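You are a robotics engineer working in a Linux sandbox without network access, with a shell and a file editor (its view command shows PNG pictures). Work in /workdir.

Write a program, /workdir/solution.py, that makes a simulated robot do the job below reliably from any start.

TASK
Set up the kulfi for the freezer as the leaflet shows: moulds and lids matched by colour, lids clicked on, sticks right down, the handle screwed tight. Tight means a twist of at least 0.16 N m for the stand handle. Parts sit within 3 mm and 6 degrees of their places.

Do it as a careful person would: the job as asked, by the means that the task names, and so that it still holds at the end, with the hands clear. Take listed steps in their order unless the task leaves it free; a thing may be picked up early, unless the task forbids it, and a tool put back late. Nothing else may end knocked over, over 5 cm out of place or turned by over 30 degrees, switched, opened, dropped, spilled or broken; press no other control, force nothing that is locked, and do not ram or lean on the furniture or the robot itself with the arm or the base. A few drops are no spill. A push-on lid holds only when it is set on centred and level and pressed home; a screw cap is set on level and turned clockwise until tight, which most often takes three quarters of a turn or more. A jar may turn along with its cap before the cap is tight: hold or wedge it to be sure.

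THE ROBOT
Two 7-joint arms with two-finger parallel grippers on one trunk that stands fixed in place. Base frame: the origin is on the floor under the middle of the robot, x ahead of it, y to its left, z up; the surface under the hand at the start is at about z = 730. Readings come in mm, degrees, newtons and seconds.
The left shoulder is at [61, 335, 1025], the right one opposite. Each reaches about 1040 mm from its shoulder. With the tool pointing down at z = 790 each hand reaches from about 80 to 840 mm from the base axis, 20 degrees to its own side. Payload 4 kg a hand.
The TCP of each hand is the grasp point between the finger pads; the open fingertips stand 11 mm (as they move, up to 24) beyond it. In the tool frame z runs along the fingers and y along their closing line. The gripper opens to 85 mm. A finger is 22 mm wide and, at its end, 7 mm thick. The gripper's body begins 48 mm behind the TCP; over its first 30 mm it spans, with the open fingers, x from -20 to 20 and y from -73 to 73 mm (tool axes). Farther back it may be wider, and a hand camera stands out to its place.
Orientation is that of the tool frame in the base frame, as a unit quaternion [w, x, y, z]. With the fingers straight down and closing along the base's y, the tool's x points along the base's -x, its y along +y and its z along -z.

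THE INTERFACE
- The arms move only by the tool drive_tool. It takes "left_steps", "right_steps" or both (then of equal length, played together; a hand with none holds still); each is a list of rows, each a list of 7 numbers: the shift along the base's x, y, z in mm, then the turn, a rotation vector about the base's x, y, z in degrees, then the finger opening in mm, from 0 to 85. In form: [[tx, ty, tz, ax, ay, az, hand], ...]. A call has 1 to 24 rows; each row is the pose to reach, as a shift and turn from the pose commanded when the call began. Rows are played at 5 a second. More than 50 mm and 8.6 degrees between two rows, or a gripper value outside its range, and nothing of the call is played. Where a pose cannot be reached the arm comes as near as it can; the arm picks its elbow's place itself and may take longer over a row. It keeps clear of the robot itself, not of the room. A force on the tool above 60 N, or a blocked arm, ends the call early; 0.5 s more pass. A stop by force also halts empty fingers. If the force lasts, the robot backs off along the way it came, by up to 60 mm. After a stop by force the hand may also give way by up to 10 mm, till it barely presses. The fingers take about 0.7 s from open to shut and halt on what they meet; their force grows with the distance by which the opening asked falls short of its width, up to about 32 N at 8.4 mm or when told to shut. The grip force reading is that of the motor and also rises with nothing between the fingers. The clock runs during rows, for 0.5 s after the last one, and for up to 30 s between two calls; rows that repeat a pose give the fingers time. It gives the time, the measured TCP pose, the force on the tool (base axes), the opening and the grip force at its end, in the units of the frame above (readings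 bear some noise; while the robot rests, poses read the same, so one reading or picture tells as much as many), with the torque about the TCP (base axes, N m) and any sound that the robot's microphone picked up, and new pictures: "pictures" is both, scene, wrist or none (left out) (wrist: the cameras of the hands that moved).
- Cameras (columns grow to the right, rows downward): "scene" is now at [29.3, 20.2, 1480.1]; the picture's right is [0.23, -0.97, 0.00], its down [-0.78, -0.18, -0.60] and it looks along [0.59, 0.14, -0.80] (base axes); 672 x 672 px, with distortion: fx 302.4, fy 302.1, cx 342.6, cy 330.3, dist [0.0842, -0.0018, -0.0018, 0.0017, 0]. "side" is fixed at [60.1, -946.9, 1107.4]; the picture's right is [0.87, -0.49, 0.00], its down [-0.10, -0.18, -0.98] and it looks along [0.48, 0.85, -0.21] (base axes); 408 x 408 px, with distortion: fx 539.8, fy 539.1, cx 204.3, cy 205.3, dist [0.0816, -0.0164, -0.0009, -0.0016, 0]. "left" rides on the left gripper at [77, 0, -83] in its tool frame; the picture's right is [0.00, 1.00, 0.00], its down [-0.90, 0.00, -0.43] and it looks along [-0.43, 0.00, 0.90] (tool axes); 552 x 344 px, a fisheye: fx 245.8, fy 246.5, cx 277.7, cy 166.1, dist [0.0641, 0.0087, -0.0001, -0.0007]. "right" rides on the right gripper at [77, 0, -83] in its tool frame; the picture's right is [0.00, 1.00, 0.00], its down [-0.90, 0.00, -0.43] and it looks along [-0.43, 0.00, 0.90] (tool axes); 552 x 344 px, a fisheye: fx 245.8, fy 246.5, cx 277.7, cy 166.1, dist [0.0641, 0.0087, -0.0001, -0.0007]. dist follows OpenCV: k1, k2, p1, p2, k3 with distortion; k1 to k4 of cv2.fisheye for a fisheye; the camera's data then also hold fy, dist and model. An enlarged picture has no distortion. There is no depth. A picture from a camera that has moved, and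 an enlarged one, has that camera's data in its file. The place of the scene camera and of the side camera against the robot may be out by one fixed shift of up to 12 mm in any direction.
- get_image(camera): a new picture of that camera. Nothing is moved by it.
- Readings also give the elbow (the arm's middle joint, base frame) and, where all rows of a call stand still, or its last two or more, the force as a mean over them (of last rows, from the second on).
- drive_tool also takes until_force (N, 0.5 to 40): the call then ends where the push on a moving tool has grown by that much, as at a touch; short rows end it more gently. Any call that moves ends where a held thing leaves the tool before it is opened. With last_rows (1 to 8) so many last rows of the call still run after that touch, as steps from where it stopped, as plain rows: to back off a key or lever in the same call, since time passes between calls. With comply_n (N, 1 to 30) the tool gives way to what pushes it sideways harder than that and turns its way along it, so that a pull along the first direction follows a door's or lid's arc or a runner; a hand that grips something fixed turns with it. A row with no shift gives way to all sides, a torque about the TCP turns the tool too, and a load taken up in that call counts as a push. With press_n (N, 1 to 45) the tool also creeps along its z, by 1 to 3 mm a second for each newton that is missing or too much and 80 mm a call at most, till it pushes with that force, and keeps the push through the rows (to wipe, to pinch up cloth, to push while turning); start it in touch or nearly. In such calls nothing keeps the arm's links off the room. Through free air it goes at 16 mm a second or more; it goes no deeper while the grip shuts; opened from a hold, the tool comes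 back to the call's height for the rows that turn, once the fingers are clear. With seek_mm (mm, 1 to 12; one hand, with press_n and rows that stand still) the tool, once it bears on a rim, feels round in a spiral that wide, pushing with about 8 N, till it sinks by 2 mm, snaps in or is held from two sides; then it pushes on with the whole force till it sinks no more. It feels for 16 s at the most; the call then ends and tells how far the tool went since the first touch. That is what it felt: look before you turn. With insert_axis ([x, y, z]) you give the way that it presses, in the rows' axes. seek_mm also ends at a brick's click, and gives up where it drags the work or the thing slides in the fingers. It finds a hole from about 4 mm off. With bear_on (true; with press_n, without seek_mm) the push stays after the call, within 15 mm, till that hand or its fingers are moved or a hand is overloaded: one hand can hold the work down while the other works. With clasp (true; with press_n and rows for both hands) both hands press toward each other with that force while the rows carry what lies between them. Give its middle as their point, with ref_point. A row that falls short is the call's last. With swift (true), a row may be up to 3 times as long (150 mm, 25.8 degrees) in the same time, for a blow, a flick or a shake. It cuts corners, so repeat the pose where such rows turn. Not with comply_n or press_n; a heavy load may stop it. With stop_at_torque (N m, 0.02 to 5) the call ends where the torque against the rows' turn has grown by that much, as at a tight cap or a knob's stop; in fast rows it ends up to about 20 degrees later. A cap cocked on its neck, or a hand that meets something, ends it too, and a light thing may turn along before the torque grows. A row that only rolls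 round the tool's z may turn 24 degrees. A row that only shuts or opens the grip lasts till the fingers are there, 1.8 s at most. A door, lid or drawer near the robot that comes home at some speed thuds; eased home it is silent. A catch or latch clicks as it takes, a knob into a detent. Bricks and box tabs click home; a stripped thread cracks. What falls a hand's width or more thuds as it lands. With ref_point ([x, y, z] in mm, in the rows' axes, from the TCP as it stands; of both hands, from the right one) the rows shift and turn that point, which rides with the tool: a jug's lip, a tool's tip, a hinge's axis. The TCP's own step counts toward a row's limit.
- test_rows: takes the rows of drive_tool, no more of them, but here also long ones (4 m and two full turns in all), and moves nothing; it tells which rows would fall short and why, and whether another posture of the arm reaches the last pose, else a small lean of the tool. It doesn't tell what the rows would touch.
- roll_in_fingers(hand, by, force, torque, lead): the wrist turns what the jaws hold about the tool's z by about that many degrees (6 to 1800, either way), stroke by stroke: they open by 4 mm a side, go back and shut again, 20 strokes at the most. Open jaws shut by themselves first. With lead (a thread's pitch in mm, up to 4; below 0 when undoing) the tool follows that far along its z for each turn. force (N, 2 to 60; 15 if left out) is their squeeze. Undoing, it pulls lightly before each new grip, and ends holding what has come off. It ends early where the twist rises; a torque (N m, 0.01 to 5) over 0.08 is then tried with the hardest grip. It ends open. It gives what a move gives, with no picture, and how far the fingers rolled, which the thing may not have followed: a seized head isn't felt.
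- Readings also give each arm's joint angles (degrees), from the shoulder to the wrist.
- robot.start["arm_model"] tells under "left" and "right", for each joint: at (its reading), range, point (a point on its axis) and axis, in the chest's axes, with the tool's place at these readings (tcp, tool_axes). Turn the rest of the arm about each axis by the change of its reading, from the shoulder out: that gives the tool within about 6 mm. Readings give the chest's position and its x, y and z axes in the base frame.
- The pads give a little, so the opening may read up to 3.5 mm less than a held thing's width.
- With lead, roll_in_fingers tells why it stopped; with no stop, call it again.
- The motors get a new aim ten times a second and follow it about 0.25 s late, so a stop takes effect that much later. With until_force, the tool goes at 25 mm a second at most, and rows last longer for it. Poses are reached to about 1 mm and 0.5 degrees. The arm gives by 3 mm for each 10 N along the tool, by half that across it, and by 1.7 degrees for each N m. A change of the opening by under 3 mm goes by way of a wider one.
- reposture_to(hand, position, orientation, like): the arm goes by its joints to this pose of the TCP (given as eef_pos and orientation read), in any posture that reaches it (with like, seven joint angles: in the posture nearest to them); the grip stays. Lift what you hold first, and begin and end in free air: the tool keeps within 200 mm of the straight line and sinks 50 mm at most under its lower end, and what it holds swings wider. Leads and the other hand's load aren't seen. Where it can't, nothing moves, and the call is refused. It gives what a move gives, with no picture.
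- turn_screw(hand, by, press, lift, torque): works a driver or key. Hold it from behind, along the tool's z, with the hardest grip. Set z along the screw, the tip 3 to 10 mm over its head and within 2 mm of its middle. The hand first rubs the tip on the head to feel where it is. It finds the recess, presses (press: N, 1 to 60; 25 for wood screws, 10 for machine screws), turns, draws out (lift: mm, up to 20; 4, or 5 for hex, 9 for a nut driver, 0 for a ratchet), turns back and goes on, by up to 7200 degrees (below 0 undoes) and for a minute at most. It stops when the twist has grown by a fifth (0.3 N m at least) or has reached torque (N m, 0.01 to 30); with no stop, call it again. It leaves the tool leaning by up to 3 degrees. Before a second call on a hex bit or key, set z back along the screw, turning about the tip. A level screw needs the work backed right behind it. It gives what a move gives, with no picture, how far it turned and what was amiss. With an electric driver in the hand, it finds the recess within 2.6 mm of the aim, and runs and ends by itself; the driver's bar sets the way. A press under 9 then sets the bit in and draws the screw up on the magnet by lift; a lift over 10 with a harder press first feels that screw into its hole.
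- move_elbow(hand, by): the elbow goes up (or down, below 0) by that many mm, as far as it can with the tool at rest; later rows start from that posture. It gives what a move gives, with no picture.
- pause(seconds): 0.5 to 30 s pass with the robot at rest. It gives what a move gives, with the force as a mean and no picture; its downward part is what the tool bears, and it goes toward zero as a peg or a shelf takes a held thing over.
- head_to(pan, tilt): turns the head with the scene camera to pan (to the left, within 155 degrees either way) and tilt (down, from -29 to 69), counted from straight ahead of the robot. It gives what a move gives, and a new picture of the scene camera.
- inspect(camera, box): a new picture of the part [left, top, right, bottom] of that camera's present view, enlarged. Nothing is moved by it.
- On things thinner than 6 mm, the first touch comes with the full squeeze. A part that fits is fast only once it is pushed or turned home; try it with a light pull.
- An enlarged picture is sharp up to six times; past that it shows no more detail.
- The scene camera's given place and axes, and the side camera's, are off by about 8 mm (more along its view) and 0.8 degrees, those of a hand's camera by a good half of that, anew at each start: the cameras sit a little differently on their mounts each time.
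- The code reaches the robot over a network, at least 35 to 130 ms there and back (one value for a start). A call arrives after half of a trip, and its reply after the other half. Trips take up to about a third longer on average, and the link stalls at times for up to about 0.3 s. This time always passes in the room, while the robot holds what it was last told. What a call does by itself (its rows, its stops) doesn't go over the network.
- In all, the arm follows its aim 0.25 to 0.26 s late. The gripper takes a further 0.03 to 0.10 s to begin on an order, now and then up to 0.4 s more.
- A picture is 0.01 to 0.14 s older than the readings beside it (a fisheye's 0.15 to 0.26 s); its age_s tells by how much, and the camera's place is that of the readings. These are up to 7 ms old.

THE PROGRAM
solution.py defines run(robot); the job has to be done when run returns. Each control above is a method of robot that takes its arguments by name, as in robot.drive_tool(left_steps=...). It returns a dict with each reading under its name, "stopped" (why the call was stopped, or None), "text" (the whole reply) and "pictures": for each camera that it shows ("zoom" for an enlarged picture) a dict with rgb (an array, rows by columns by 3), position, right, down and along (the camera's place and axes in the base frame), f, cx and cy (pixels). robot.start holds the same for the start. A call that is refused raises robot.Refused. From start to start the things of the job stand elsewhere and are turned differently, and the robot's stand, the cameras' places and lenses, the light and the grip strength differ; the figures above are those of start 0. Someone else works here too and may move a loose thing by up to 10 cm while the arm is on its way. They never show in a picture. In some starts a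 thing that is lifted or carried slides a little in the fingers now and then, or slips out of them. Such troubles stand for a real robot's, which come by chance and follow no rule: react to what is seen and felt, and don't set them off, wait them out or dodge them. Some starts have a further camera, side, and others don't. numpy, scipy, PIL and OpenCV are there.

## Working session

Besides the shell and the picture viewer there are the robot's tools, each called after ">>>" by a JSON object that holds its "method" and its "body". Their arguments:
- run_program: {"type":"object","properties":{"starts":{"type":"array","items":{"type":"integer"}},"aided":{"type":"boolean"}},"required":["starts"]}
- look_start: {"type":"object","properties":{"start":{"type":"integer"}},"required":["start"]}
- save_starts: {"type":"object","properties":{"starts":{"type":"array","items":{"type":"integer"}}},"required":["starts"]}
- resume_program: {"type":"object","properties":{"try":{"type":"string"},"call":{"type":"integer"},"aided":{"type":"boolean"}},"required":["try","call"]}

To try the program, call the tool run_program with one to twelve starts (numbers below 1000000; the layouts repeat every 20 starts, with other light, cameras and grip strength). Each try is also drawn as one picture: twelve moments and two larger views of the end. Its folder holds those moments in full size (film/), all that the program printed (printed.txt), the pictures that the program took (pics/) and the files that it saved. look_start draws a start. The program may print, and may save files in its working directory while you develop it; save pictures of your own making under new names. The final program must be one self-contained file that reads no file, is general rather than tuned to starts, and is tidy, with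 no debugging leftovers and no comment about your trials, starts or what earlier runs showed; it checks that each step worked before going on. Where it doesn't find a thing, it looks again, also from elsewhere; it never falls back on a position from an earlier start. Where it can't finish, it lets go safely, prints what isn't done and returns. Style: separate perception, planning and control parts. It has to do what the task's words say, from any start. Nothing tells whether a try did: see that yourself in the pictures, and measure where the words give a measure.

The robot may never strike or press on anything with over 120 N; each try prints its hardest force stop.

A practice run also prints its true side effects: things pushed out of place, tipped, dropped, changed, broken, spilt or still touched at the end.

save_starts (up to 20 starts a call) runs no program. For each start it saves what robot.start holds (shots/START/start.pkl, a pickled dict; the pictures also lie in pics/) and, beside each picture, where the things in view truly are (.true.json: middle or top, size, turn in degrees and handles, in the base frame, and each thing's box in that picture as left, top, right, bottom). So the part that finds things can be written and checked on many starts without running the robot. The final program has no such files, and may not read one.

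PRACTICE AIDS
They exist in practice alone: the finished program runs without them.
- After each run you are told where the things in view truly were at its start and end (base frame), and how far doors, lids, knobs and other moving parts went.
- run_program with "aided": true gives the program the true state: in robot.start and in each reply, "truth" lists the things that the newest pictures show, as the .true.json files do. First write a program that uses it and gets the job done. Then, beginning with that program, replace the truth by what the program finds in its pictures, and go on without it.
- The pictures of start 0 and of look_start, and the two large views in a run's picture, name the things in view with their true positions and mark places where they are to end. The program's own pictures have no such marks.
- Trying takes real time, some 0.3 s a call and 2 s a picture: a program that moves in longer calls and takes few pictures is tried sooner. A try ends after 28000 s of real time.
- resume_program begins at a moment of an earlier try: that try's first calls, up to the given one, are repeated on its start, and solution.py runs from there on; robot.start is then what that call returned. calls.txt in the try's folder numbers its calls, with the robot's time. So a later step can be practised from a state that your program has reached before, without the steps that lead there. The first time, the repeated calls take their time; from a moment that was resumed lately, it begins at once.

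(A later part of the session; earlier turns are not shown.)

```bash
cd /workdir/dev; cat src/30_planning.py
```

```text
# ======================================================================================
# Planning: which hand, which grip and which way, clear of everything that was seen
# ======================================================================================

WRIST = 309.5                                   # from the TCP back to the wrist joint
REACH = 727.0                                   # from the shoulder to the wrist joint
UPPER_ARM, FOREARM = 420.0, 315.0
STEEPEST = 78.0                                 # the upper arm flips round where it is upright
MOST_BEND = 110.0                               # of the wrist, a little short of its end
TRANSIT = TABLE + 128                           # the top of the tallest thing that may be moved
FALLEN = 40.0                                   # a part that tilts more is not taken by its top
MEETING = np.array([575, 0, TABLE + 240])       # about where a part changes hands


@dataclass(frozen=True)
class Grip:
    height: float                               # of the grip, above the part's foot
    depth: float                                # of the grip, beyond the TCP
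    width: float                                # the opening that is read with the part held
    wide: float                                 # the opening for coming down over the part
    loose: float                                # the opening for letting go
    entry: float                                # how far above its seat the part first meets it
    standoff: float                             # how far back the hand stands to see the seat
    ceiling: float                              # the TCP's greatest height on the way
    lean: float                                 # the lean that is liked best
    lower: tuple                                # heights of grips that leave its top free


GRIPS = {"mould": Grip(86, 4, 39.5, 58, 50, 51, 45, TABLE + 232, 15, (40, 30, 20)),
         "lid": Grip(6.5, 0, 48, 62, 55, 10.5, 60, TABLE + 172, 15, (5.5,)),
         "stick": Grip(113, 10, 5.7, 22, 16, 72, 11, TABLE + 298, 10, (55, 40, 70, 25)),
         "handle": Grip(109, 12, 30.6, 48, 44, 13, 125, TABLE + 296, 5, (60, 45, 75))}


def grip_offset(kind, lean):
    """Where the grip lies in the tool frame. A lid is taken with the pads' lowest corner."""
    grip = GRIPS[kind]
    if kind != "lid":
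        return np.array([0.0, 0.0, grip.depth])
    across = -7 * min(1.0, lean / 35)
    below = grip.height - 2.0 - (11 + across) * np.sin(np.radians(lean))
    return np.array([across, 0.0, fingertip(grip.width) - below / np.cos(np.radians(lean))])


def way_out(part):
    """The direction in which a part is come at and drawn out."""
    return UP if part.kind in ("stick", "handle") and part.tilt < 10 else part.axis


def grip_pose(part, yaw, lean):
    """The pose that takes a part by its top. Yaw and lean count as if the part stood upright."""
    axes = turn_between(UP, way_out(part)) @ tool_axes([0, 0, 0, yaw, lean, 0])
    point = part.at(GRIPS[part.kind].height)
    if part.kind == "stick":                    # the pads set it upright in its hole
        point = point + axes[:, 1] * (axes[:, 1] @ (part.at(12) - point))
    return pose_from(point - axes @ grip_offset(part.kind, lean), axes, yaw)


def hover_pose(part, yaw, lean, distance):
    """The grip's pose, drawn back till the TCP is this far over the part's top."""
    pose, out = grip_pose(part, yaw, lean), way_out(part)
    return shifted(pose, ((part.at(part.length) - pose[:3]) @ out + distance) * out)


def shifted(pose, shift):
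    return pose + np.r_[shift, 0, 0, 0]


def backed(pose, distance):
    return shifted(pose, -distance * tool_axes(pose)[:, 2])


def at_height(pose, height):
    return np.r_[pose[:2], height, pose[3:]]


def pose_from(position, axes, near_yaw):
    yaw, pitch, roll = Rotation.from_matrix(axes * [1, -1, -1]).as_euler("ZYX", degrees=True)
    return np.r_[position, near_yaw + (yaw - near_yaw + 180) % 360 - 180, -pitch, roll]


def heading(shoulder, point):
    return float(np.degrees(np.arctan2(point[1] - shoulder[1], point[0] - shoulder[0])))


def stretch(shoulder, pose):
    return float(np.linalg.norm(pose[:3] - WRIST * tool_axes(pose)[:, 2] - shoulder))


def steepness(shoulder, pose):
    """How steeply the upper arm rises."""
    reach = min(stretch(shoulder, pose), REACH)
    rise = pose[2] - WRIST * tool_axes(pose)[2, 2] - shoulder[2]
    bend = np.clip((UPPER_ARM ** 2 + reach ** 2 - FOREARM ** 2) / (2 * UPPER_ARM * reach), -1, 1)
    return float(np.degrees(np.arcsin(rise / reach) + np.arccos(bend)))


def wrist_bend(shoulder, pose):
    """How far the tool is turned down or aside from the forearm. Near 0 the wrist flips round."""
    fingers = tool_axes(pose)[:, 2]
    wrist, rise = pose[:3] - WRIST * fingers, np.radians(steepness(shoulder, pose))
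    outward = bearing(heading(shoulder, wrist))
    forearm = unit(wrist - shoulder - UPPER_ARM * (np.cos(rise) * outward + np.sin(rise) * UP))
    hinge = np.cross(UP, outward)
    down = np.arctan2(np.cross(forearm, fingers) @ hinge, forearm @ fingers)
    return float(np.degrees(down + 0.7 * abs(fingers @ hinge)))


def gripper_points(gap):
    """Points on the faces of the gripper's boxes, in the tool frame."""
    points = []
    for low, high in gripper_boxes(gap):
        spacing = 7 if high[2] > -30 else 16
        counts = np.ceil((high - low) / spacing).astype(int) + 1
        cells = np.stack(np.meshgrid(*map(np.linspace, low, high, counts)), -1).reshape(-1, 3)
        points.append(cells[((cells == low) | (cells == high)).any(1)])
    return np.concatenate(points)


def columns_of(parts):
    """Upright columns (x, y, radius, top) that enclose the parts."""
    columns = []
    for part in parts:
        if part.tilt > 10:
            columns += [(*part.at(h)[:2], part.radius + 2, part.at(h)[2] + part.radius)
                        for h in np.linspace(0, part.length, 9)]
        elif part.kind == "lid":
            columns += [(*part.foot[:2], part.radius, part.foot[2] + 12),
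                        (*part.foot[:2], 9, part.foot[2] + part.length)]
        else:
            top = part.at(part.length)
            columns.append((*top[:2], part.radius + apart(top, part.foot) / 2, top[2]))
    return np.array(columns).reshape(-1, 4)


def gaps_to(points, columns):
    """How far each point is beside and above each of the columns that are near."""
    low, high = points.min(0) - 60, points.max(0) + 60
    near = columns[((columns[:, :2] + columns[:, 2:3] > low[:2])
                    & (columns[:, :2] - columns[:, 2:3] < high[:2])).all(1)]
    beside = np.hypot(points[:, :1] - near[:, 0], points[:, 1:2] - near[:, 1]) - near[:, 2]
    return beside, points[:, 2:] - near[:, 3]


def clearance(pose, body, columns):
    """The least distance of the tool's points from the columns, at this pose and above it."""
    points = body @ tool_axes(pose).T + pose[:3]
    points = points[points[:, 2] < columns[:, 3].max() + 30]
    return float(np.maximum(*gaps_to(points, columns)).min(initial=30)) if len(points) else 30.0


def repeat_cost(pose, blocked):
    """Keeps a plan off the poses that have not worked."""
    return 6 * sum(apart(pose, other) < 12 and turn_apart(pose, other) < 25 for other in blocked)


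def ways_to_grip(shoulders, part, gap, columns, blocked):
    """{(side, lean): (cost, yaw)}: the best turn of the hand for each lean that will do."""
    body, ways = gripper_points(gap), {}
    for side, shoulder in shoulders.items():
        for lean in range(0, 56, 5):
            best = (np.inf, None)
            for turn in sorted(range(-130, 131, 10), key=abs):
                yaw = heading(shoulder, part.foot) + turn
                pose = grip_pose(part, yaw, lean)
                highest = at_height(pose, GRIPS[part.kind].ceiling)
                reach = max(stretch(shoulder, pose), stretch(shoulder, highest))
                cost = 0.03 * abs(turn) + 0.3 * max(0, abs(turn) - 90) + 0.1 * max(0.0, reach - 690)
                cost += 0.5 * max(0.0, steepness(shoulder, highest) - STEEPEST) + repeat_cost(pose, blocked)
                if reach < REACH and cost < best[0]:
                    room = clearance(pose, body, columns)
                    cost += 0.12 * max(0.0, 12 - room) ** 2
                    if room > 0.5 and cost < best[0]:
                        best = (cost, yaw)
            if best[1] is not None:
                ways[side, lean] = best
    return ways


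def screw_stroke(shoulder, handle, lean):
    """The widest stroke in which the hand can turn the handle at this lean (0: none)."""
    ahead = heading(shoulder, handle.foot)
    for stroke in (180, 120, 90, 60):
        ends = [grip_pose(handle, ahead + side * stroke / 2, lean) for side in (-1, 1)]
        if max(stretch(shoulder, shifted(pose, 6 * UP)) for pose in ends) < REACH - 15:
            return stroke
    return 0


@dataclass
class Transfer:
    cost: float
    side: str
    lean: float
    slot: int
    put: np.ndarray                             # the hand's pose with the part seated
    part: Part = None
    yaw: float = 0.0                            # of the hand as it takes the part


def ways_to_seat(shoulders, stand, kind, slot, columns, blocked):
    """The transfers into one seat, so far without a part."""
    grip, seat, ways = GRIPS[kind], stand.seat(kind, slot), []
    for (side, lean), (cost, yaw) in ways_to_grip(shoulders, seat, grip.loose, columns, blocked).items():
        cost += 0.15 * abs(lean - grip.lean) + 0.01 * max(0, lean - grip.lean - 10) ** 2
        if kind == "handle":
            cost += 900 / (screw_stroke(shoulders[side], seat, lean) + 0.1)
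        ways.append(Transfer(cost, side, lean, slot, grip_pose(seat, yaw, lean)))
    return [way for way in ways if way.cost < 900]


def plan_transfer(shoulders, stand, parts, columns_without, busy_side, blocked):
    """Pairs parts of one kind with the empty seats, and returns the easiest transfer of them."""
    kind = parts[0].kind
    slots = stand.vacancies(kind)
    takes = [ways_to_grip(shoulders, part, GRIPS[kind].wide, columns_without(part), blocked) for part in parts]
    puts = [ways_to_seat(shoulders, stand, kind, slot, columns_without(*parts), blocked) for slot in slots]
    costs, transfers = np.full((len(parts), len(slots)), 1e3), {}
    for i, j in np.ndindex(costs.shape):
        for put in puts[j] if parts[i].name == stand.seat(kind, slots[j]).name else ():
            cost, yaw = takes[i].get((put.side, put.lean), (np.inf, 0))
            cost += put.cost + 1.5 * (put.side != busy_side)
            if cost < costs[i, j]:
                costs[i, j] = cost
                transfers[i, j] = replace(put, cost=cost, part=parts[i], yaw=yaw)
    chosen = [transfers[pair] for pair in zip(*linear_sum_assignment(costs)) if pair in transfers]
    return min(chosen, key=lambda transfer: transfer.cost, default=None)


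def in_tool(part, pose):
    return part.moved(-pose[:3], tool_axes(pose).T, pose[:3])


def plan_meeting(side, load, lean):
    """The pose in which a hand offers its load, and the yaw at which the other hand takes it.

    The two tools form a V with their fingers crosswise, tipped back to make up for the lean.
    """
    angle = np.degrees(np.arctan2(load.axis[0], -load.axis[2]))
    yaw = np.sign(angle) * (90 if side == "right" else -90)
    tipped = turn_by([0, 0.8 * lean * np.cos(np.radians(angle / 2)) ** 0.5, 0])
    axes = tipped @ tool_axes([0, 0, 0, yaw, np.clip(angle / 2, -72, 72), 0])
    meeting = MEETING + [2 * lean * min(1.0, (angle / 120) ** 2), 0, 0]
    pose = pose_from(meeting - axes @ load.at(GRIPS[load.kind].height), axes, yaw)
    return pose, heading(np.zeros(3), tipped[:, 0] @ turn_between(UP, axes @ load.axis))


def room_at_meeting(side, load, gap, lean):
    """How near the grippers come to each other as the load changes hands."""
    give, yaw = plan_meeting(side, load, lean)
    take = grip_pose(load.moved(give[:3], tool_axes(give)), yaw, lean)
    points = gripper_points(GRIPS[load.kind].wide) @ tool_axes(take).T + take[:3]
    points = ((points - give[:3]) @ tool_axes(give))[:, None]
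    low, high = gripper_boxes(gap).transpose(1, 0, 2)
    return float(np.linalg.norm(np.maximum(0, np.maximum(low - points, points - high)), axis=2).min())


@dataclass
class PickUp:
    cost: float
    side: str
    part: Part
    height: float                               # of the grip, from the part's foot
    opening: float
    pose: np.ndarray


def ways_to_pick_up(side, shoulder, part):
    """Grips on a fallen part that leave its top free, whatever may be in their way."""
    slim = part.kind == "stick"                 # the pads reach the table, and turn it into line
    down, ahead = heading(np.zeros(3), -UP @ part.axes), heading(shoulder, part.middle)
    leans = [sign * lean for lean in (*range(60, 121, 10), *range(140, 180, 10)) for sign in (-1, 1)]
    ways = []
    for spin, lean, skew in product(range(0, 360, 10), leans, range(-45, 46, 15) if slim else [0]):
        axes = turn_by(skew * UP) @ part.axes @ tool_axes([0, 0, 0, down + spin, lean, 0])
        slope = np.radians(min(abs(abs(lean) - 90), 30))
        for index, height in enumerate(GRIPS[part.kind].lower if axes[2, 2] < -0.7 else ()):
            width = 2 * part.radius_at(height)
            opening = width + 15 + 25 * np.tan(np.radians(abs(skew)))
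            under = 11 * abs(axes[2, 0]) + ((width if slim else opening) / 2 + 7.5) * abs(axes[2, 1])
            under += part.lowest + (0.3 if slim else 2.5) - part.at(height)[2]
            depth = max(11.0, fingertip(width) - under / axes[2, 2])
            bite = (fingertip(width) - depth) * np.cos(slope) + 11 * np.sin(slope)
            pose = pose_from(part.at(height) - depth * axes[:, 2], axes, ahead)
            reach = stretch(shoulder, shifted(backed(pose, 50), 70 * UP))
            if bite > (2.2 if slim else 5) and reach < REACH and abs(pose[3] - ahead) < 150:
                cost = 0.5 * index + 0.05 * abs(skew) + 8 * (1 + axes[2, 2]) + 1.0 * (lean > 0)
                cost += (0.3 if slim else 0.6) * max(0, 10 - bite) + 0.1 * max(0.0, reach - 690)
                cost += 0.004 * abs(pose[3] - ahead) + 0.04 * max(0, abs(lean) - 150)
                cost += 0.15 * max(0.0, 30 - wrist_bend(shoulder, pose))
                cost += 0.5 * max(0.0, wrist_bend(shoulder, at_height(pose, TRANSIT + 70)) - MOST_BEND + 5)
                if abs(lean) < 130 or height < 45:
                    ways.append(PickUp(cost, side, part, height, opening, pose))
    return ways


def plan_rescue(shoulders, stand, part, columns, blocked):
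    """How one hand picks a fallen part up and the other seats it: (PickUp, Transfer), or None."""
    slots = [slot for slot in stand.vacancies(part.kind) if stand.seat(part.kind, slot).name == part.name]
    puts = [put for slot in slots for put in ways_to_seat(shoulders, stand, part.kind, slot, columns, blocked)]
    columns = columns[columns[:, 3] > part.lowest + 3]
    plans = []
    for side, shoulder in shoulders.items():
        put = min((put for put in puts if put.side != side), key=lambda put: put.cost, default=None)
        for twin in [part, part.reversed()][:2 if part.kind == "stick" else 1] if put else ():
            plans += [(way.cost + 0.3 * put.cost, way, put) for way in ways_to_pick_up(side, shoulder, twin)]
    best = (np.inf, None)
    for cost, way, put in sorted(plans, key=lambda plan: plan[0]):
        if cost < best[0]:
            load = in_tool(squared_up(way.part, way.pose, way.height), way.pose)
            room = min(clearance(backed(way.pose, distance), gripper_points(way.opening), columns)
                       for distance in (0, 25, 50))
            between = room_at_meeting(way.side, load, 2 * part.radius_at(way.height), put.lean)
            cost += 0.1 * max(0.0, 10 - room) ** 2 + 0.05 * max(0.0, 20 - between) ** 2
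            cost += repeat_cost(way.pose, blocked)
            if room > 0.5 and between > 4 and cost < best[0]:
                best = (cost, (way, put))
    return best[1]


def clear_height(pose, body, columns, floor):
    """The TCP's least height at which the tool's points pass well over all that is near."""
    points = body @ tool_axes(pose).T + pose[:3] * [1, 1, 0]
    points = points[points[:, 2] < 170]
    beside, above = gaps_to(points, columns)
    return 15 + max(floor - points[:, 2].min(), -above[beside < 12].min(initial=np.inf))


def drawn_in(shoulder, start, goal):
    """A waypoint between two poses, if the arm is too short for the straight line."""
    excess = max(stretch(shoulder, pose) for pose in np.linspace(start, goal, 9)[2:-2]) - REACH
    middle = (start + goal) / 2
    return [shifted(middle, -(1.5 * excess + 5) * bearing(heading(shoulder, middle)))] * int(excess > 3)


def strain(shoulder, corners):
    """How much a way at carrying height would overbend the wrist, and overstretch the arm."""
    poses = [at_height(pose, max(pose[2], TRANSIT + 70))
             for a, b in zip(corners, corners[1:]) for pose in np.linspace(a, b, 10)]
    return np.maximum(0, [(wrist_bend(shoulder, pose) - MOST_BEND, (stretch(shoulder, pose) - REACH) / 3)
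                          for pose in poses]).sum(0)


def plan_way(shoulder, start, goal, body, columns, floor):
    """Waypoints to a pose: up as far as need be, across, and straight down."""
    nearer, farther = sorted((start, goal), key=lambda pose: pose[0])
    routes, ways = [[start, goal], [start, np.r_[nearer[0], farther[1:]], goal]], []
    if max(strain(shoulder, route)[0] for route in routes) > 0:
        upright = [[start, np.r_[pose[:4], 0, 0], goal] for pose in np.linspace(start, goal, 7)]
        routes = [min(routes + upright, key=lambda route: strain(shoulder, route).sum())]
    for corners in routes:
        height = max(clear_height(pose, body, columns, floor) for a, b in zip(corners, corners[1:])
                     for pose in np.linspace(a, b, int(apart(a, b) / 15 + abs(b - a)[3:].max() / 8) + 2))
        way = [at_height(pose, max(pose[2], height)) for pose in corners]
        ways.append((height + 40 * len(corners), way + [goal]))
    way = min(ways, key=lambda way: way[0])[1]
    return way[:1] + [pose for a, b in zip(way, way[1:]) for pose in (*drawn_in(shoulder, a, b), b)]


def placing_pose(shoulder, pose, load, foot, axis=UP):
    """The pose next to the given one that has the load on a point, along the axis if in reach."""
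    axes = tool_axes(pose)
    axes = turn_between(axes @ load.axis, axis) @ axes
    outward = bearing(heading(shoulder, foot) - 90)
    for tilt in range(20):
        tilted = turn_by(tilt * outward) @ axes
        pose = pose_from(foot - tilted @ load.foot, tilted, pose[3])
        if stretch(shoulder, pose) < REACH + 4:
            break
    return pose


def plan_look(shoulder, camera, target, distance, lean, spin):
    """A pose that has the target in the picture, leaning out farther if the reach needs it."""
    sight = camera.axes[2] - 0.14 * camera.axes[1]
    for lean in range(lean, 66, 5):
        axes = tool_axes([0, 0, 0, heading(shoulder, target), lean, 0]) @ turn_by(-spin * UP)
        position = target - axes @ (camera.offset + distance * unit(sight))
        pose = pose_from(position, axes, 0.0)
        if stretch(shoulder, pose) < REACH - 25 and position[2] > TABLE + 190:
            return pose if steepness(shoulder, pose) < STEEPEST + 4 else None
    return None
```

```bash
cd /workdir/dev; cat src/40_control.py; sed -n 296,312p src/20_perception.py
```

```text
# ======================================================================================
# Control: one hand
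# ======================================================================================

GIVE = 0.6                                      # mm that the arm yields to a push of 1 N
EASY_POSTURE = [0, 25, 0, 85, 0, 70, 0]


class Hand:
    def __init__(self, robot, side, readings):
        self.robot, self.side, self.readings = robot, side, readings
        model = robot.start["arm_model"][side]
        chest = np.array(readings["chest axes"]).T
        self.shoulder = readings["chest position"] + chest @ model["point"][1]
        self.yaw = 0.0
        self.yaw = self.pose[3]
        middle_yaw = self.yaw - model["at"][6] * np.sign(model["axis"][6][2])
        self.yaw -= 360 * round(middle_yaw / 360)           # keeps the last joint off its ends
        self.aim = self.pose                                # the pose that the arm was last told
        self.camera = Camera(robot.start["pictures"][side], self.pose)
        self.opening = min(self.gap, 85.0)
        self.load = None                                    # the part held, in the tool frame
        self.load_gap = 0.0                                 # the gap at which it was taken
        self.source = None                                  # that part where it was, and the grip
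        self.parked = False
        self.heard_snap = False

    def read(self, name):
        return np.array(self.readings[f"{self.side}_{name}"], float)

    @property
    def pose(self):
        axes = Rotation.from_quat(np.roll(self.read("orientation"), -1)).as_matrix()
        return pose_from(self.read("eef_pos"), axes, self.yaw)

    @property
    def gap(self):
        return float(self.read("finger_gap"))

    @property
    def push(self):
        return float(self.read("wrist_force")[2])

    @property
    def wound_up(self):
        joints = self.read("joint angles")
        return min(joints[1], joints[5]) < 0 or np.abs(joints[[0, 2, 4]]).max() > 75

    @property
    def held(self):
        pose = self.pose
        return self.load.moved(pose[:3], tool_axes(pose))

    @held.setter
    def held(self, part):
        self.load = in_tool(part, self.pose)

    def body(self):
        """Points on the gripper and on its load, in the tool frame."""
        if self.load is None:
            return gripper_points(self.opening)
        rims = [self.load.at(height) + self.load.radius * self.load.axes @ bearing(angle)
                for height in np.linspace(0, self.load.length, 6) for angle in range(0, 360, 30)]
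        return np.r_[gripper_points(self.load_gap), rims]

    def drive(self, poses, **options):
        """Plays up to 24 poses as one call. Returns why it stopped, if it did."""
        back = tool_axes(self.aim).T
        rows = [[*(pose - self.aim)[:3], *Rotation.from_matrix(tool_axes(pose) @ back).as_rotvec(True),
                 self.opening] for pose in poses]
        reply = self.robot.drive_tool(**{f"{self.side}_steps": np.array(rows).tolist()}, **options)
        self.readings.update(reply)
        self.parked = False
        self.heard_snap |= any(sound in str(reply.get("heard")) for sound in ("snap", "click"))
        self.yaw = min(poses, key=lambda pose: abs((pose[3] - self.pose[3] + 180) % 360 - 180))[3]
        miss = self.pose - poses[-1]
        if "press_n" in options:
            self.aim = np.r_[poses[-1][:2], self.pose[2] - GIVE * self.push, self.pose[3:]]
        elif reply["stopped"] or np.abs(miss).max() > 12:
            self.aim = self.pose
        else:
            self.aim = poses[-1] + 0.3 * miss * np.any(np.array(rows)[:, :6])
        if self.load is not None and self.gap < self.load_gap - 4:
            lost, self.load = self.load, None
            raise Trouble(f"the {lost.name} slipped out of the {self.side} hand")
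        return reply["stopped"]

    def follow(self, waypoints, step=45.0, turn=8.0, rest=0, **options):
        """Goes through the waypoints in straight lines. Returns why it stopped short, if it did."""
        poses, last = [], self.aim
        for pose in waypoints:
            change = np.abs(pose - last)
            length = max(np.linalg.norm(change[:3]) / step, np.hypot(change[3] + change[5], change[4]) / turn)
            if length > 0.02 or pose is waypoints[-1]:
                poses += list(np.linspace(last, pose, int(length) + 2)[1:])
                poses += [pose] * (rest if pose is waypoints[-1] else 1)
                last = pose
        for first in range(0, len(poses), 24):
            piece = poses[first:first + 24]
            stopped = self.drive(piece, **options)
            if stopped or np.abs(piece[-1] - self.pose)[:3].max() > 12 or turn_apart(piece[-1], self.pose) > 5:
                return stopped or "out of reach"
        return None

    def go(self, *waypoints, **options):
        stopped = self.follow(waypoints, **options)
        if stopped:
            raise Trouble(f"the {self.side} hand was stopped: {stopped}")

    def back_off(self, distance):
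        """Draws the hand back along its fingers."""
        self.follow([backed(self.pose, distance)], step=20)

    def unwind(self, pose):
        """Takes the arm, by its joints, to a pose in free air with the elbow up and forward."""
        quaternion = np.roll(Rotation.from_matrix(tool_axes(pose)).as_quat(), 1)
        self.readings.update(self.robot.reposture_to(
            hand=self.side, position=pose[:3].tolist(), orientation=quaternion.tolist(), like=EASY_POSTURE))
        self.yaw = pose[3]
        self.aim = self.pose

    def trim(self, foot, tolerance):
        """Brings the load's foot over a point, more exactly than a single move does."""
        for _ in range(4):
            if apart(foot, self.held.foot) < tolerance:
                break
            self.drive([shifted(self.aim, 0.7 * (foot - self.held.foot))] * 2)

    def set_fingers(self, opening):
        self.opening = opening
        if opening > 0:
            self.load = None
        self.drive([self.aim])

    def close_on(self, part, height, width):
        """Shuts the fingers on a part, which is that wide at that height."""
        self.set_fingers(0)
        if abs(self.gap - width) > 3.5:
            raise Trouble(f"the fingers did not close on the {part.name}")
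        self.held = squared_up(part, self.pose, height)
        self.load_gap, self.source = self.gap, (self.held, self.pose)

    def lower(self, height):
        """Lowers the load till it touches, with its foot near this height. Returns whether it did."""
        drop = self.held.foot[2] - height + 9
        return bool(self.follow([shifted(self.aim, -drop * UP)], step=2.5 if drop < 30 else 4.5, until_force=4))

    def let_go(self):
        self.set_fingers(GRIPS[self.load.kind].loose)
        self.drive([shifted(self.pose, rise * UP) for rise in (10, 35)])
        self.aim = self.pose

    def press(self, force, poses=None, **options):
        """Presses straight down, in place or while it goes through the poses."""
        return self.drive(poses or [self.aim] * 8, press_n=force, insert_axis=[0, 0, -1], **options)

    def look(self, centre=None, radius=0.0, size=280):
        """An enlarged picture of a ball, or else of a square of this size from the far edge."""
        middle = int(self.camera.lens["cx"])
        box = [middle - size // 2, 0, middle + size // 2, size]
        if centre is not None:
            box = self.camera.box_round(self.pose, centre, radius)
        picture = self.robot.inspect(camera=self.side, box=box)["pictures"]["zoom"]
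        return View(picture, self.camera, self.pose, self.gap)


    step = places[1, 0, 0] - places[0, 0, 0]
    best = (0.0, None, 0.0)
    for view in views:
        maps = {name: cv2.dilate(score_map([view], top, places, floor=top.at(top.length - 25)[2]),
                                 np.ones((3, 3)))
                for name, top in {top.name: top for _, top in tops}.items()}
        for yaw in stand.yaw + np.arange(-90, 90, 3):
            offsets = [np.round(SLOT_RADIUS * bearing(yaw + 60 * k)[:2] / step) for k in range(6)]
            total = np.mean([np.roll(maps[top.name], -offsets[slot].astype(int), (0, 1)) for slot, top in tops], 0)
            total = cv2.GaussianBlur(total, (0, 0), 0.8)
            if total.max() > best[0]:
                best = (total.max(), places[np.unravel_index(total.argmax(), total.shape)], yaw)
    if best[0] < 0.4:
        raise Trouble("the stand is not in sight")
    stand.middle, stand.yaw = best[1] + TABLE * UP, float(best[2])
```

```bash
cd /workdir/dev; cat src/50_job.py
```

```text
# ======================================================================================
# Control: the job
# ======================================================================================

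SEARCH_AREA = grid(np.arange(450, 1060, 2.5), np.arange(-450, 780, 2.5))
STATIONS = {"left": [(600, 480, 1110, 0, 28, 0), (630, 330, 1090, 0, 8, 0), (600, 160, 1110, 0, 28, 0)],
            "right": [(630, -250, 1090, 0, 8, 0), (600, -160, 1110, 0, 28, 0), (620, -30, 1080, 0, 8, 0)]}
SIDESTEPS = [(0, 0, 0), (0, 0, 0), (-30, 70, 0), (-30, -70, 0), (-70, 0, -20)]      # to look again
PARKS = {"left": np.array([480, 430, 1060, 0, 0, 0.0]), "right": np.array([480, -430, 1060, 0, 0, 0.0])}
SETTLE = 3                                      # rows at rest before a picture
PATIENCE = 7                                    # mishaps in a row before the job is given up
PITCH = 1.25                                    # of the handle's thread
HOLD_DOWN = 9.0                                 # the push on the handle while it is turned
TIGHT = 0.32                                    # N m, with a good margin over the 0.16 asked for


class Job:
    def __init__(self, robot):
        readings = dict(robot.start)
        self.failures = (Trouble, robot.Refused)
        self.hands = {side: Hand(robot, side, readings) for side in SIDES}
        self.shoulders = {side: hand.shoulder for side, hand in self.hands.items()}
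        self.stand = Stand(TABLE * UP, 0.0)
        self.loose = []
        self.board = self.racks = np.zeros((0, 4))
        self.twist = 0.0                        # that the handle has taken, in N m
        self.calibrated = set()
        self.busy_side = SIDES[0]
        self.mishaps = 0                        # since a part was last put in
        self.blocked = []                       # poses of a hand that did not work since then

    # ---- getting about -----------------------------------------------------------------

    def scenery(self, *but):
        return [*self.stand.frame(), *self.stand.contents(), *(part for part in self.loose if part not in but)]

    def columns(self, *but):
        stud = (*self.stand.middle[:2], 14, TABLE + STUD_TOP)
        return np.r_[columns_of(self.scenery(*but)), [stud], self.board, self.racks]

    def travel(self, hand, goal, floor=TRANSIT, **options):
        goal = np.array(goal, float)
        hand.go(*plan_way(hand.shoulder, hand.pose, goal, hand.body(), self.columns(), floor), **options)

    def straighten(self, hand, pose):
        """Goes to a pose in free air, and sees that the arm has its usual posture there."""
        try:
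            self.travel(hand, pose)
        except Trouble:
            if not hand.wound_up or hand.pose[2] < TRANSIT + 100:
                raise
        if hand.wound_up:
            hand.unwind(pose)

    def park(self, hand):
        if not hand.parked:
            self.straighten(hand, PARKS[hand.side])
            hand.parked = True

    def take_turn(self, side):
        """Gets the other hand out of the way."""
        for hand in self.hands.values():
            if hand.side != side:
                self.park(hand)
        self.busy_side = side
        return self.hands[side]

    # ---- looking round -----------------------------------------------------------------

    def survey(self):
        """Looks at the whole table with both hands and finds everything anew."""
        views = []
        for side in SIDES:
            hand = self.take_turn(side)
            hand.opening = 85.0
            for station in STATIONS[side]:
                self.travel(hand, shifted(station, SIDESTEPS[self.mishaps % len(SIDESTEPS)]), rest=SETTLE)
                views.append(hand.look())
            if side not in self.calibrated:
                self.calibrate(hand, views)
        find_stand(views, self.stand, SEARCH_AREA)
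        fit_stand(views, self.stand, windows=(5, 3, 2.5))
        self.board = find_board(views, self.stand, SEARCH_AREA)
        self.racks = find_racks(views, self.stand, SEARCH_AREA)
        before, self.loose = self.loose, find_standing(views, self.stand, self.board, self.racks, SEARCH_AREA)
        if self.mishaps:
            for part in self.loose:
                part.stray = all(other.stray or apart(other.foot, part.foot) > 6 for other in before)
            self.find_missing(views)

    def find_missing(self, views):
        """Looks for the parts of the step at hand that were not clearly seen to stand."""
        kind = self.stand.wants()[0].kind
        wanted = [part for part in self.stand.wants() if part.kind == kind]
        doubtful = [part for part in self.loose if part.kind == kind and part.stray and part.score < 0.7]
        self.loose = [part for part in self.loose if part not in doubtful]
        missing = Counter(part.name for part in wanted) - Counter(part.name for part in self.loose)
        views = sorted(views, key=lambda view: apart(view.pose, self.stand.middle))
        for name in missing.elements():
            colour = next(part.colour for part in wanted if part.name == name)
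            likely = [replace(seat.moved(rise * UP), colour=colour) for seat in wanted for rise in (0, 10)]
            part = find_fallen(views, likely, SEARCH_AREA, self.scenery(), self.board)
            if part is not None:
                self.loose.append(replace(part, stray=True))
            else:
                self.loose += [other for other in doubtful if other.name == name and other not in self.loose][:1]

    def look_round(self, hand, centre, radius):
        """Pictures of a ball from three sides."""
        views, target = [], np.r_[centre[:2], TABLE + SEATS["ring"]]
        for distance, lean, spin in ((290, 5, 70), (250, 10, 0), (290, 5, -70)):
            pose = plan_look(hand.shoulder, hand.camera, target, distance, lean, spin)
            if pose is not None and clearance(pose, hand.body(), self.columns()) > 15:
                self.travel(hand, pose, rest=SETTLE)
                views.append(hand.look(centre, radius))
        return views

    def calibrate(self, hand, views):
        """Finds how the hand's camera sits on its mount, from the stand seen in several ways."""
        if not self.calibrated:
            find_stand(views, self.stand, SEARCH_AREA)
        views = [view for view in views if view.camera is hand.camera]
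        views += self.look_round(hand, self.stand.middle + SEATS["ring"] * UP, 115)
        if not fit_stand(views, self.stand, calibrate=True, windows=(30, 20, 12, 6, 3, 2.5)):
            hand.camera.error = np.zeros(6)
            raise Trouble(f"the {hand.side} camera does not make out the stand")
        self.calibrated.add(hand.side)

    def refind_stand(self, hand):
        """Looks for the stand from higher up, round where it last was."""
        rings = self.stand.middle + SEATS["ring"] * UP
        lean = int(max(hand.pose[4], 20))
        pose = plan_look(hand.shoulder, hand.camera, rings + 50 * bearing(180), 400, lean, 0)
        self.travel(hand, STATIONS[hand.side][-1] if pose is None else pose, rest=SETTLE)
        view = hand.look(size=300)
        span = np.arange(-220, 221, 2.5)
        find_stand([view], self.stand, grid(rings[0] + span, rings[1] + span))
        fit_stand([view], self.stand)

    def examine(self, part):
        """Looks closely at a part that has moved. Returns it as it is seen to stand or lie."""
        hand = self.take_turn(min(SIDES, key=lambda side: apart(self.shoulders[side], part.middle)))
        hand.opening = 85.0
        views, others = self.look_round(hand, part.middle, 95), self.scenery(part)
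        seen = None
        if views and part.tilt < 10 and part.foot[2] < TABLE + 10:
            seen = fit_standing(views, part, others)
        if views and (seen is None or seen.score < 0.65):
            span = np.arange(-80, 81, 2.5)
            seen = find_fallen(views, [part], grid(part.middle[0] + span, part.middle[1] + span), others, self.board)
        if seen is None:
            raise Trouble(f"the {part.name} cannot be made out")
        self.loose.remove(part)
        self.loose.append(replace(seen, stray=True))
        return self.loose[-1]

    # ---- taking a part -----------------------------------------------------------------

    def pick(self, hand, part, yaw, lean):
        """Takes a standing part by its top."""
        others = self.scenery(part)
        hand.opening = GRIPS[part.kind].wide
        self.travel(hand, hover_pose(part, yaw, lean, 48), rest=SETTLE)
        view = hand.look(part.at(0.85 * part.length), 55)
        seen = fit_standing([view], find_near(view, part, others, hidden_below(part), 14), others)
        if seen.score < 0.5:
            raise Trouble(f"the {part.name} is no longer where it was seen")
        self.grasp(hand, seen, yaw, lean)
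        self.loose.remove(part)
        if part.kind != "lid":
            hand.go(shifted(hand.aim, (RACK_HEIGHT + 5) * way_out(seen)), step=7)

    def grasp(self, hand, part, yaw, lean):
        pose = grip_pose(part, yaw, lean)
        if hand.follow([hover_pose(part, yaw, lean, 36), pose], step=10, until_force=6):
            self.blocked.append(pose)
            raise Trouble(f"the {hand.side} hand does not get down to the {part.name}")
        hand.close_on(part, GRIPS[part.kind].height, GRIPS[part.kind].width)

    def pick_up(self, hand, way):
        """Takes a fallen part so that its top is left free."""
        hand.opening = way.opening
        self.travel(hand, backed(way.pose, 50))
        hand.go(backed(way.pose, 8), step=10, until_force=5)
        if hand.follow([backed(way.pose, -3 if way.part.kind == "stick" else 0)], step=1.5, until_force=3):
            hand.drive([shifted(hand.pose, 0.5 * UP)] * 2)
        hand.close_on(way.part, way.height, 2 * way.part.radius_at(way.height))
        hand.go(shifted(hand.aim, 30 * UP), step=7)

    def hand_over(self, giver, taker, lean):
        """Passes a part on, so that the other hand has it by its top."""
        offer, yaw = plan_meeting(giver.side, giver.load, lean)
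        self.travel(giver, offer, rest=SETTLE)
        part, grip = giver.held, GRIPS[giver.load.kind]
        taker.opening = grip.wide
        self.travel(taker, hover_pose(part, yaw, lean, 130))
        taker.go(hover_pose(part, yaw, lean, 55), step=25, rest=SETTLE)
        view = taker.look(part.at(0.7 * part.length), 65)
        axes = tool_axes(giver.pose)
        seen = find_held(view, part, giver.pose[:3] + 15 * axes[:, 2], axes, ())
        self.grasp(taker, seen if seen.score > 0.5 else part, yaw, lean)
        taker.source = (Part(part.kind, part.colour, np.r_[giver.source[0].middle[:2], TABLE]), PARKS[taker.side])
        giver.set_fingers(giver.gap + 14)
        giver.back_off(90)
        self.take_turn(taker.side)
        self.straighten(taker, PARKS[taker.side] * [1.1, 0.3, 1, 1, 1, 1])

    def put_back(self, hand):
        """Sets the load down where it was taken from."""
        home, pose = hand.source
        self.travel(hand, placing_pose(hand.shoulder, pose, hand.load, home.foot + (RACK_HEIGHT + 6) * UP, home.axis))
        hand.lower(home.foot[2])
        if home.kind != "lid" and home.tilt < 10 and hand.held.foot[2] > home.foot[2] + 20:
            hand.press(6, seek_mm=5)
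            hand.lower(home.foot[2])
        hand.let_go()

    # ---- putting it in -----------------------------------------------------------------

    def measure_load(self, hand, view):
        """Measures how the load sits in the fingers. Returns how far its foot was off."""
        before, height = hand.held, GRIPS[hand.load.kind].height
        if before.kind == "stick":
            slid = before.moved(-find_slide(view, before) * before.axis)
            held = find_tip(hand.look(slid.foot, 48), slid, slid.at(height))
        else:
            held = find_held(view, before, before.at(height), tool_axes(hand.pose), self.scenery())
        if held.score > (0.3 if before.kind == "stick" else 0.5):
            hand.held = held
        return float(np.linalg.norm(hand.held.foot - before.foot))

    def measure_seat(self, hand, view, slot):
        """The load as it would be when seated, or None if its place does not show."""
        kind = hand.load.kind
        if kind in ("mould", "handle"):
            return self.stand.seat(kind, slot) if fit_stand([view], self.stand, [hand.held]) else None
        fit_stand([view], self.stand, [hand.held])
        seat = self.stand.seat(kind, slot)
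        if kind == "stick":
            view = hand.look((hand.held.foot + seat.at(GRIPS[kind].entry)) / 2, 48)
        mark = find_seated(view, self.stand, STEPS[STEPS.index(kind) - 1], slot, [*self.loose, hand.held])
        return replace(seat, foot=np.r_[mark.foot[:2], seat.foot[2]]) if mark.score > 0.6 else None

    def sight(self, hand, slot, pose):
        """Stops short of the seat to measure both it and the load. Returns the load as seated."""
        kind, grip = hand.load.kind, GRIPS[hand.load.kind]
        for _ in range(5):
            seat = self.stand.seat(kind, slot)
            post = placing_pose(hand.shoulder, pose, hand.load,
                                seat.at(grip.entry + 22) - grip.standoff * bearing(pose[3]))
            post[2] = max(post[2], clear_height(post, hand.body(), self.columns(), TRANSIT - 15))
            self.travel(hand, post, rest=SETTLE)
            view = hand.look(size=330)
            off = self.measure_load(hand, view)
            seat = self.measure_seat(hand, view, slot)
            if seat is None:
                self.refind_stand(hand)
            elif off < 4:
                return seat
        raise Trouble(f"the place for the {hand.load.name} cannot be made out")

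    def insert(self, hand, seat, pose, feel):
        """Lowers the load into its seat. Returns whether it got right down."""
        grip = GRIPS[seat.kind]
        entry = seat.at(grip.entry + 4)
        hand.heard_snap = False
        above = placing_pose(hand.shoulder, pose, hand.load, entry)
        self.travel(hand, shifted(above, 18 * UP), floor=TABLE + RACK_HEIGHT, step=25)
        if not hand.follow([above], step=5, until_force=4):
            hand.trim(entry, 1.2 if seat.kind == "mould" else 0.7)

        def proud():
            return hand.held.foot[2] - seat.foot[2]

        touched = hand.lower(seat.foot[2])
        if seat.kind == "lid":
            if touched and not hand.heard_snap:
                hand.press(15, **({"seek_mm": 3} if feel else {}))
            if touched and not hand.heard_snap and proud() < 7:
                hand.press(21)
            return hand.heard_snap
        allowed = 8 if seat.kind == "handle" else 4
        if feel and allowed < proud() < grip.entry + 3:
            hand.press(9, seek_mm=4)
            touched = hand.lower(seat.foot[2])
        if seat.kind == "stick" and touched and allowed <= proud() < 22:
            hand.press(9)                       # so deep in, only the mould's bottom can stop it
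            return True
        return touched and -3.5 < proud() < allowed

    def put_in(self, hand, slot, pose):
        kind = hand.load.kind
        for attempt in range(4):
            seat = self.sight(hand, slot, pose)
            if self.insert(hand, seat, pose, feel=attempt > 1):
                break
        else:
            self.blocked.append(pose)
            raise Trouble(f"the {seat.name} does not go into its place")
        if kind == "handle":
            self.screw(hand)
            self.stand.has_handle = True
        else:
            self.stand.slots[slot].append(kind)
        self.mishaps, self.blocked = 0, []
        hand.let_go()

    # ---- the handle --------------------------------------------------------------------

    def screw(self, hand):
        """Turns the handle, which is held on the stud, clockwise in strokes till it is tight.

        The hand presses down while it turns, which keeps the stand from turning along.
        """
        grip, handle = GRIPS["handle"], self.stand.seat("handle", None)
        lean = hand.pose[4]
        level = grip_pose(hand.held, 0, lean)[2]
        ahead, stroke = heading(hand.shoulder, handle.foot), screw_stroke(hand.shoulder, handle, lean)
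        first, last = ahead + stroke / 2, ahead - stroke / 2
        turned = 0.0
        while turned < 2700:
            start = hand.pose[3]
            stopped = hand.press(HOLD_DOWN, self.round_knob(hand, last, 8), stop_at_torque=0.22)
            turned += start - hand.pose[3]
            if stopped and self.tighten(hand, last - 25):
                return
            if hand.pose[3] < last + 15:
                hand.set_fingers(grip.loose)
                goal = at_height(grip_pose(handle, first, lean), level - turned / 360 * PITCH)
                yaws = np.linspace(hand.pose[3], first, 14)[1:]
                hand.drive([at_height(grip_pose(handle, yaw, lean), goal[2]) for yaw in yaws] + [goal],
                           swift=True)
                hand.set_fingers(0)
                hand.held = handle.moved((hand.pose - grip_pose(handle, first, lean))[:3] * UP)
        raise Trouble("the handle does not come tight")

    def round_knob(self, hand, yaw, step):
        """Poses that take the hand round the handle's axis to this yaw."""
        start, axis = hand.aim, hand.held.at(GRIPS["handle"].height)
        count = min(24, int(np.ceil(abs(yaw - start[3]) / step)))
        return [np.r_[axis + turn_by(turn * UP) @ (start[:3] - axis), start[3] + turn, start[4:]]
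                for turn in np.linspace(0, yaw - start[3], count + 1)[1:]]

    def tighten(self, hand, limit):
        """Turns on in small steps. Returns whether the twist got to TIGHT."""
        for _ in range(12):
            if hand.pose[3] < limit:
                break
            hand.press(HOLD_DOWN, self.round_knob(hand, hand.aim[3] - 2.5, 3) * 4)
            self.twist = hand.read("wrist_torque")[2]
            if self.twist > TIGHT:
                return True
        return False

    # ---- the whole ---------------------------------------------------------------------

    def transfer(self, parts):
        """Puts one of these standing parts in. Returns whether there was a way."""
        plan = plan_transfer(self.shoulders, self.stand, parts, self.columns, self.busy_side, self.blocked)
        if plan is None:
            return False
        hand = self.take_turn(plan.side)
        self.pick(hand, plan.part, plan.yaw, plan.lean)
        self.put_in(hand, plan.slot, plan.put)
        return True

    def rescue(self, part):
        """Puts a fallen part in, with both hands. Returns whether there was a way."""
        plan = plan_rescue(self.shoulders, self.stand, part, self.columns(part), self.blocked)
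        if plan is None:
            return False
        way, put = plan
        giver, taker = self.take_turn(way.side), self.hands[put.side]
        self.loose.remove(part)
        self.blocked.append(way.pose)           # in case that it fails
        self.pick_up(giver, way)
        self.hand_over(giver, taker, put.lean)
        self.put_in(taker, put.slot, put.put)
        return True

    def put_next_in(self):
        """Does one part of the first step that is not done. Parts that have moved come first."""
        kind = self.stand.wants()[0].kind
        parts = [part for part in self.loose if part.kind == kind]
        for part in map(self.examine, [part for part in parts if part.stray]):
            if self.transfer([part]) if part.tilt < FALLEN else self.rescue(part):
                return
        standing = [part for part in parts if not part.stray]
        if not standing or not self.transfer(standing):
            raise Trouble(f"no {kind} can be got at" if parts else f"no {kind} is in sight")

    def clear_hands(self):
        """Sets down what is held and parks both hands, an empty one first."""
        for hand in sorted(self.hands.values(), key=lambda hand: hand.load is not None):
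            if hand.load is not None:
                self.put_back(hand)
            elif not hand.parked:
                if hand.opening == 0:
                    hand.set_fingers(min(85.0, hand.gap + 12))
                hand.back_off(40)
            self.park(hand)

    def do_all(self):
        while self.stand.wants() and self.mishaps < PATIENCE:
            try:
                if self.mishaps:
                    self.clear_hands()
                self.survey()
                while self.stand.wants():
                    self.put_next_in()
            except self.failures as trouble:
                print(f"Mishap: {trouble}")
                self.mishaps += 1
        try:
            self.clear_hands()
        except self.failures as trouble:
            print(f"Mishap: {trouble}")
        missing = Counter(part.name for part in self.stand.wants())
        if missing:
            print("Not done:", ", ".join(f"{count} x {name}" for name, count in missing.items()))
        else:
            print(f"Done. The handle is tightened to {self.twist:.2f} N m.")


def run(robot):
    Job(robot).do_all()
```

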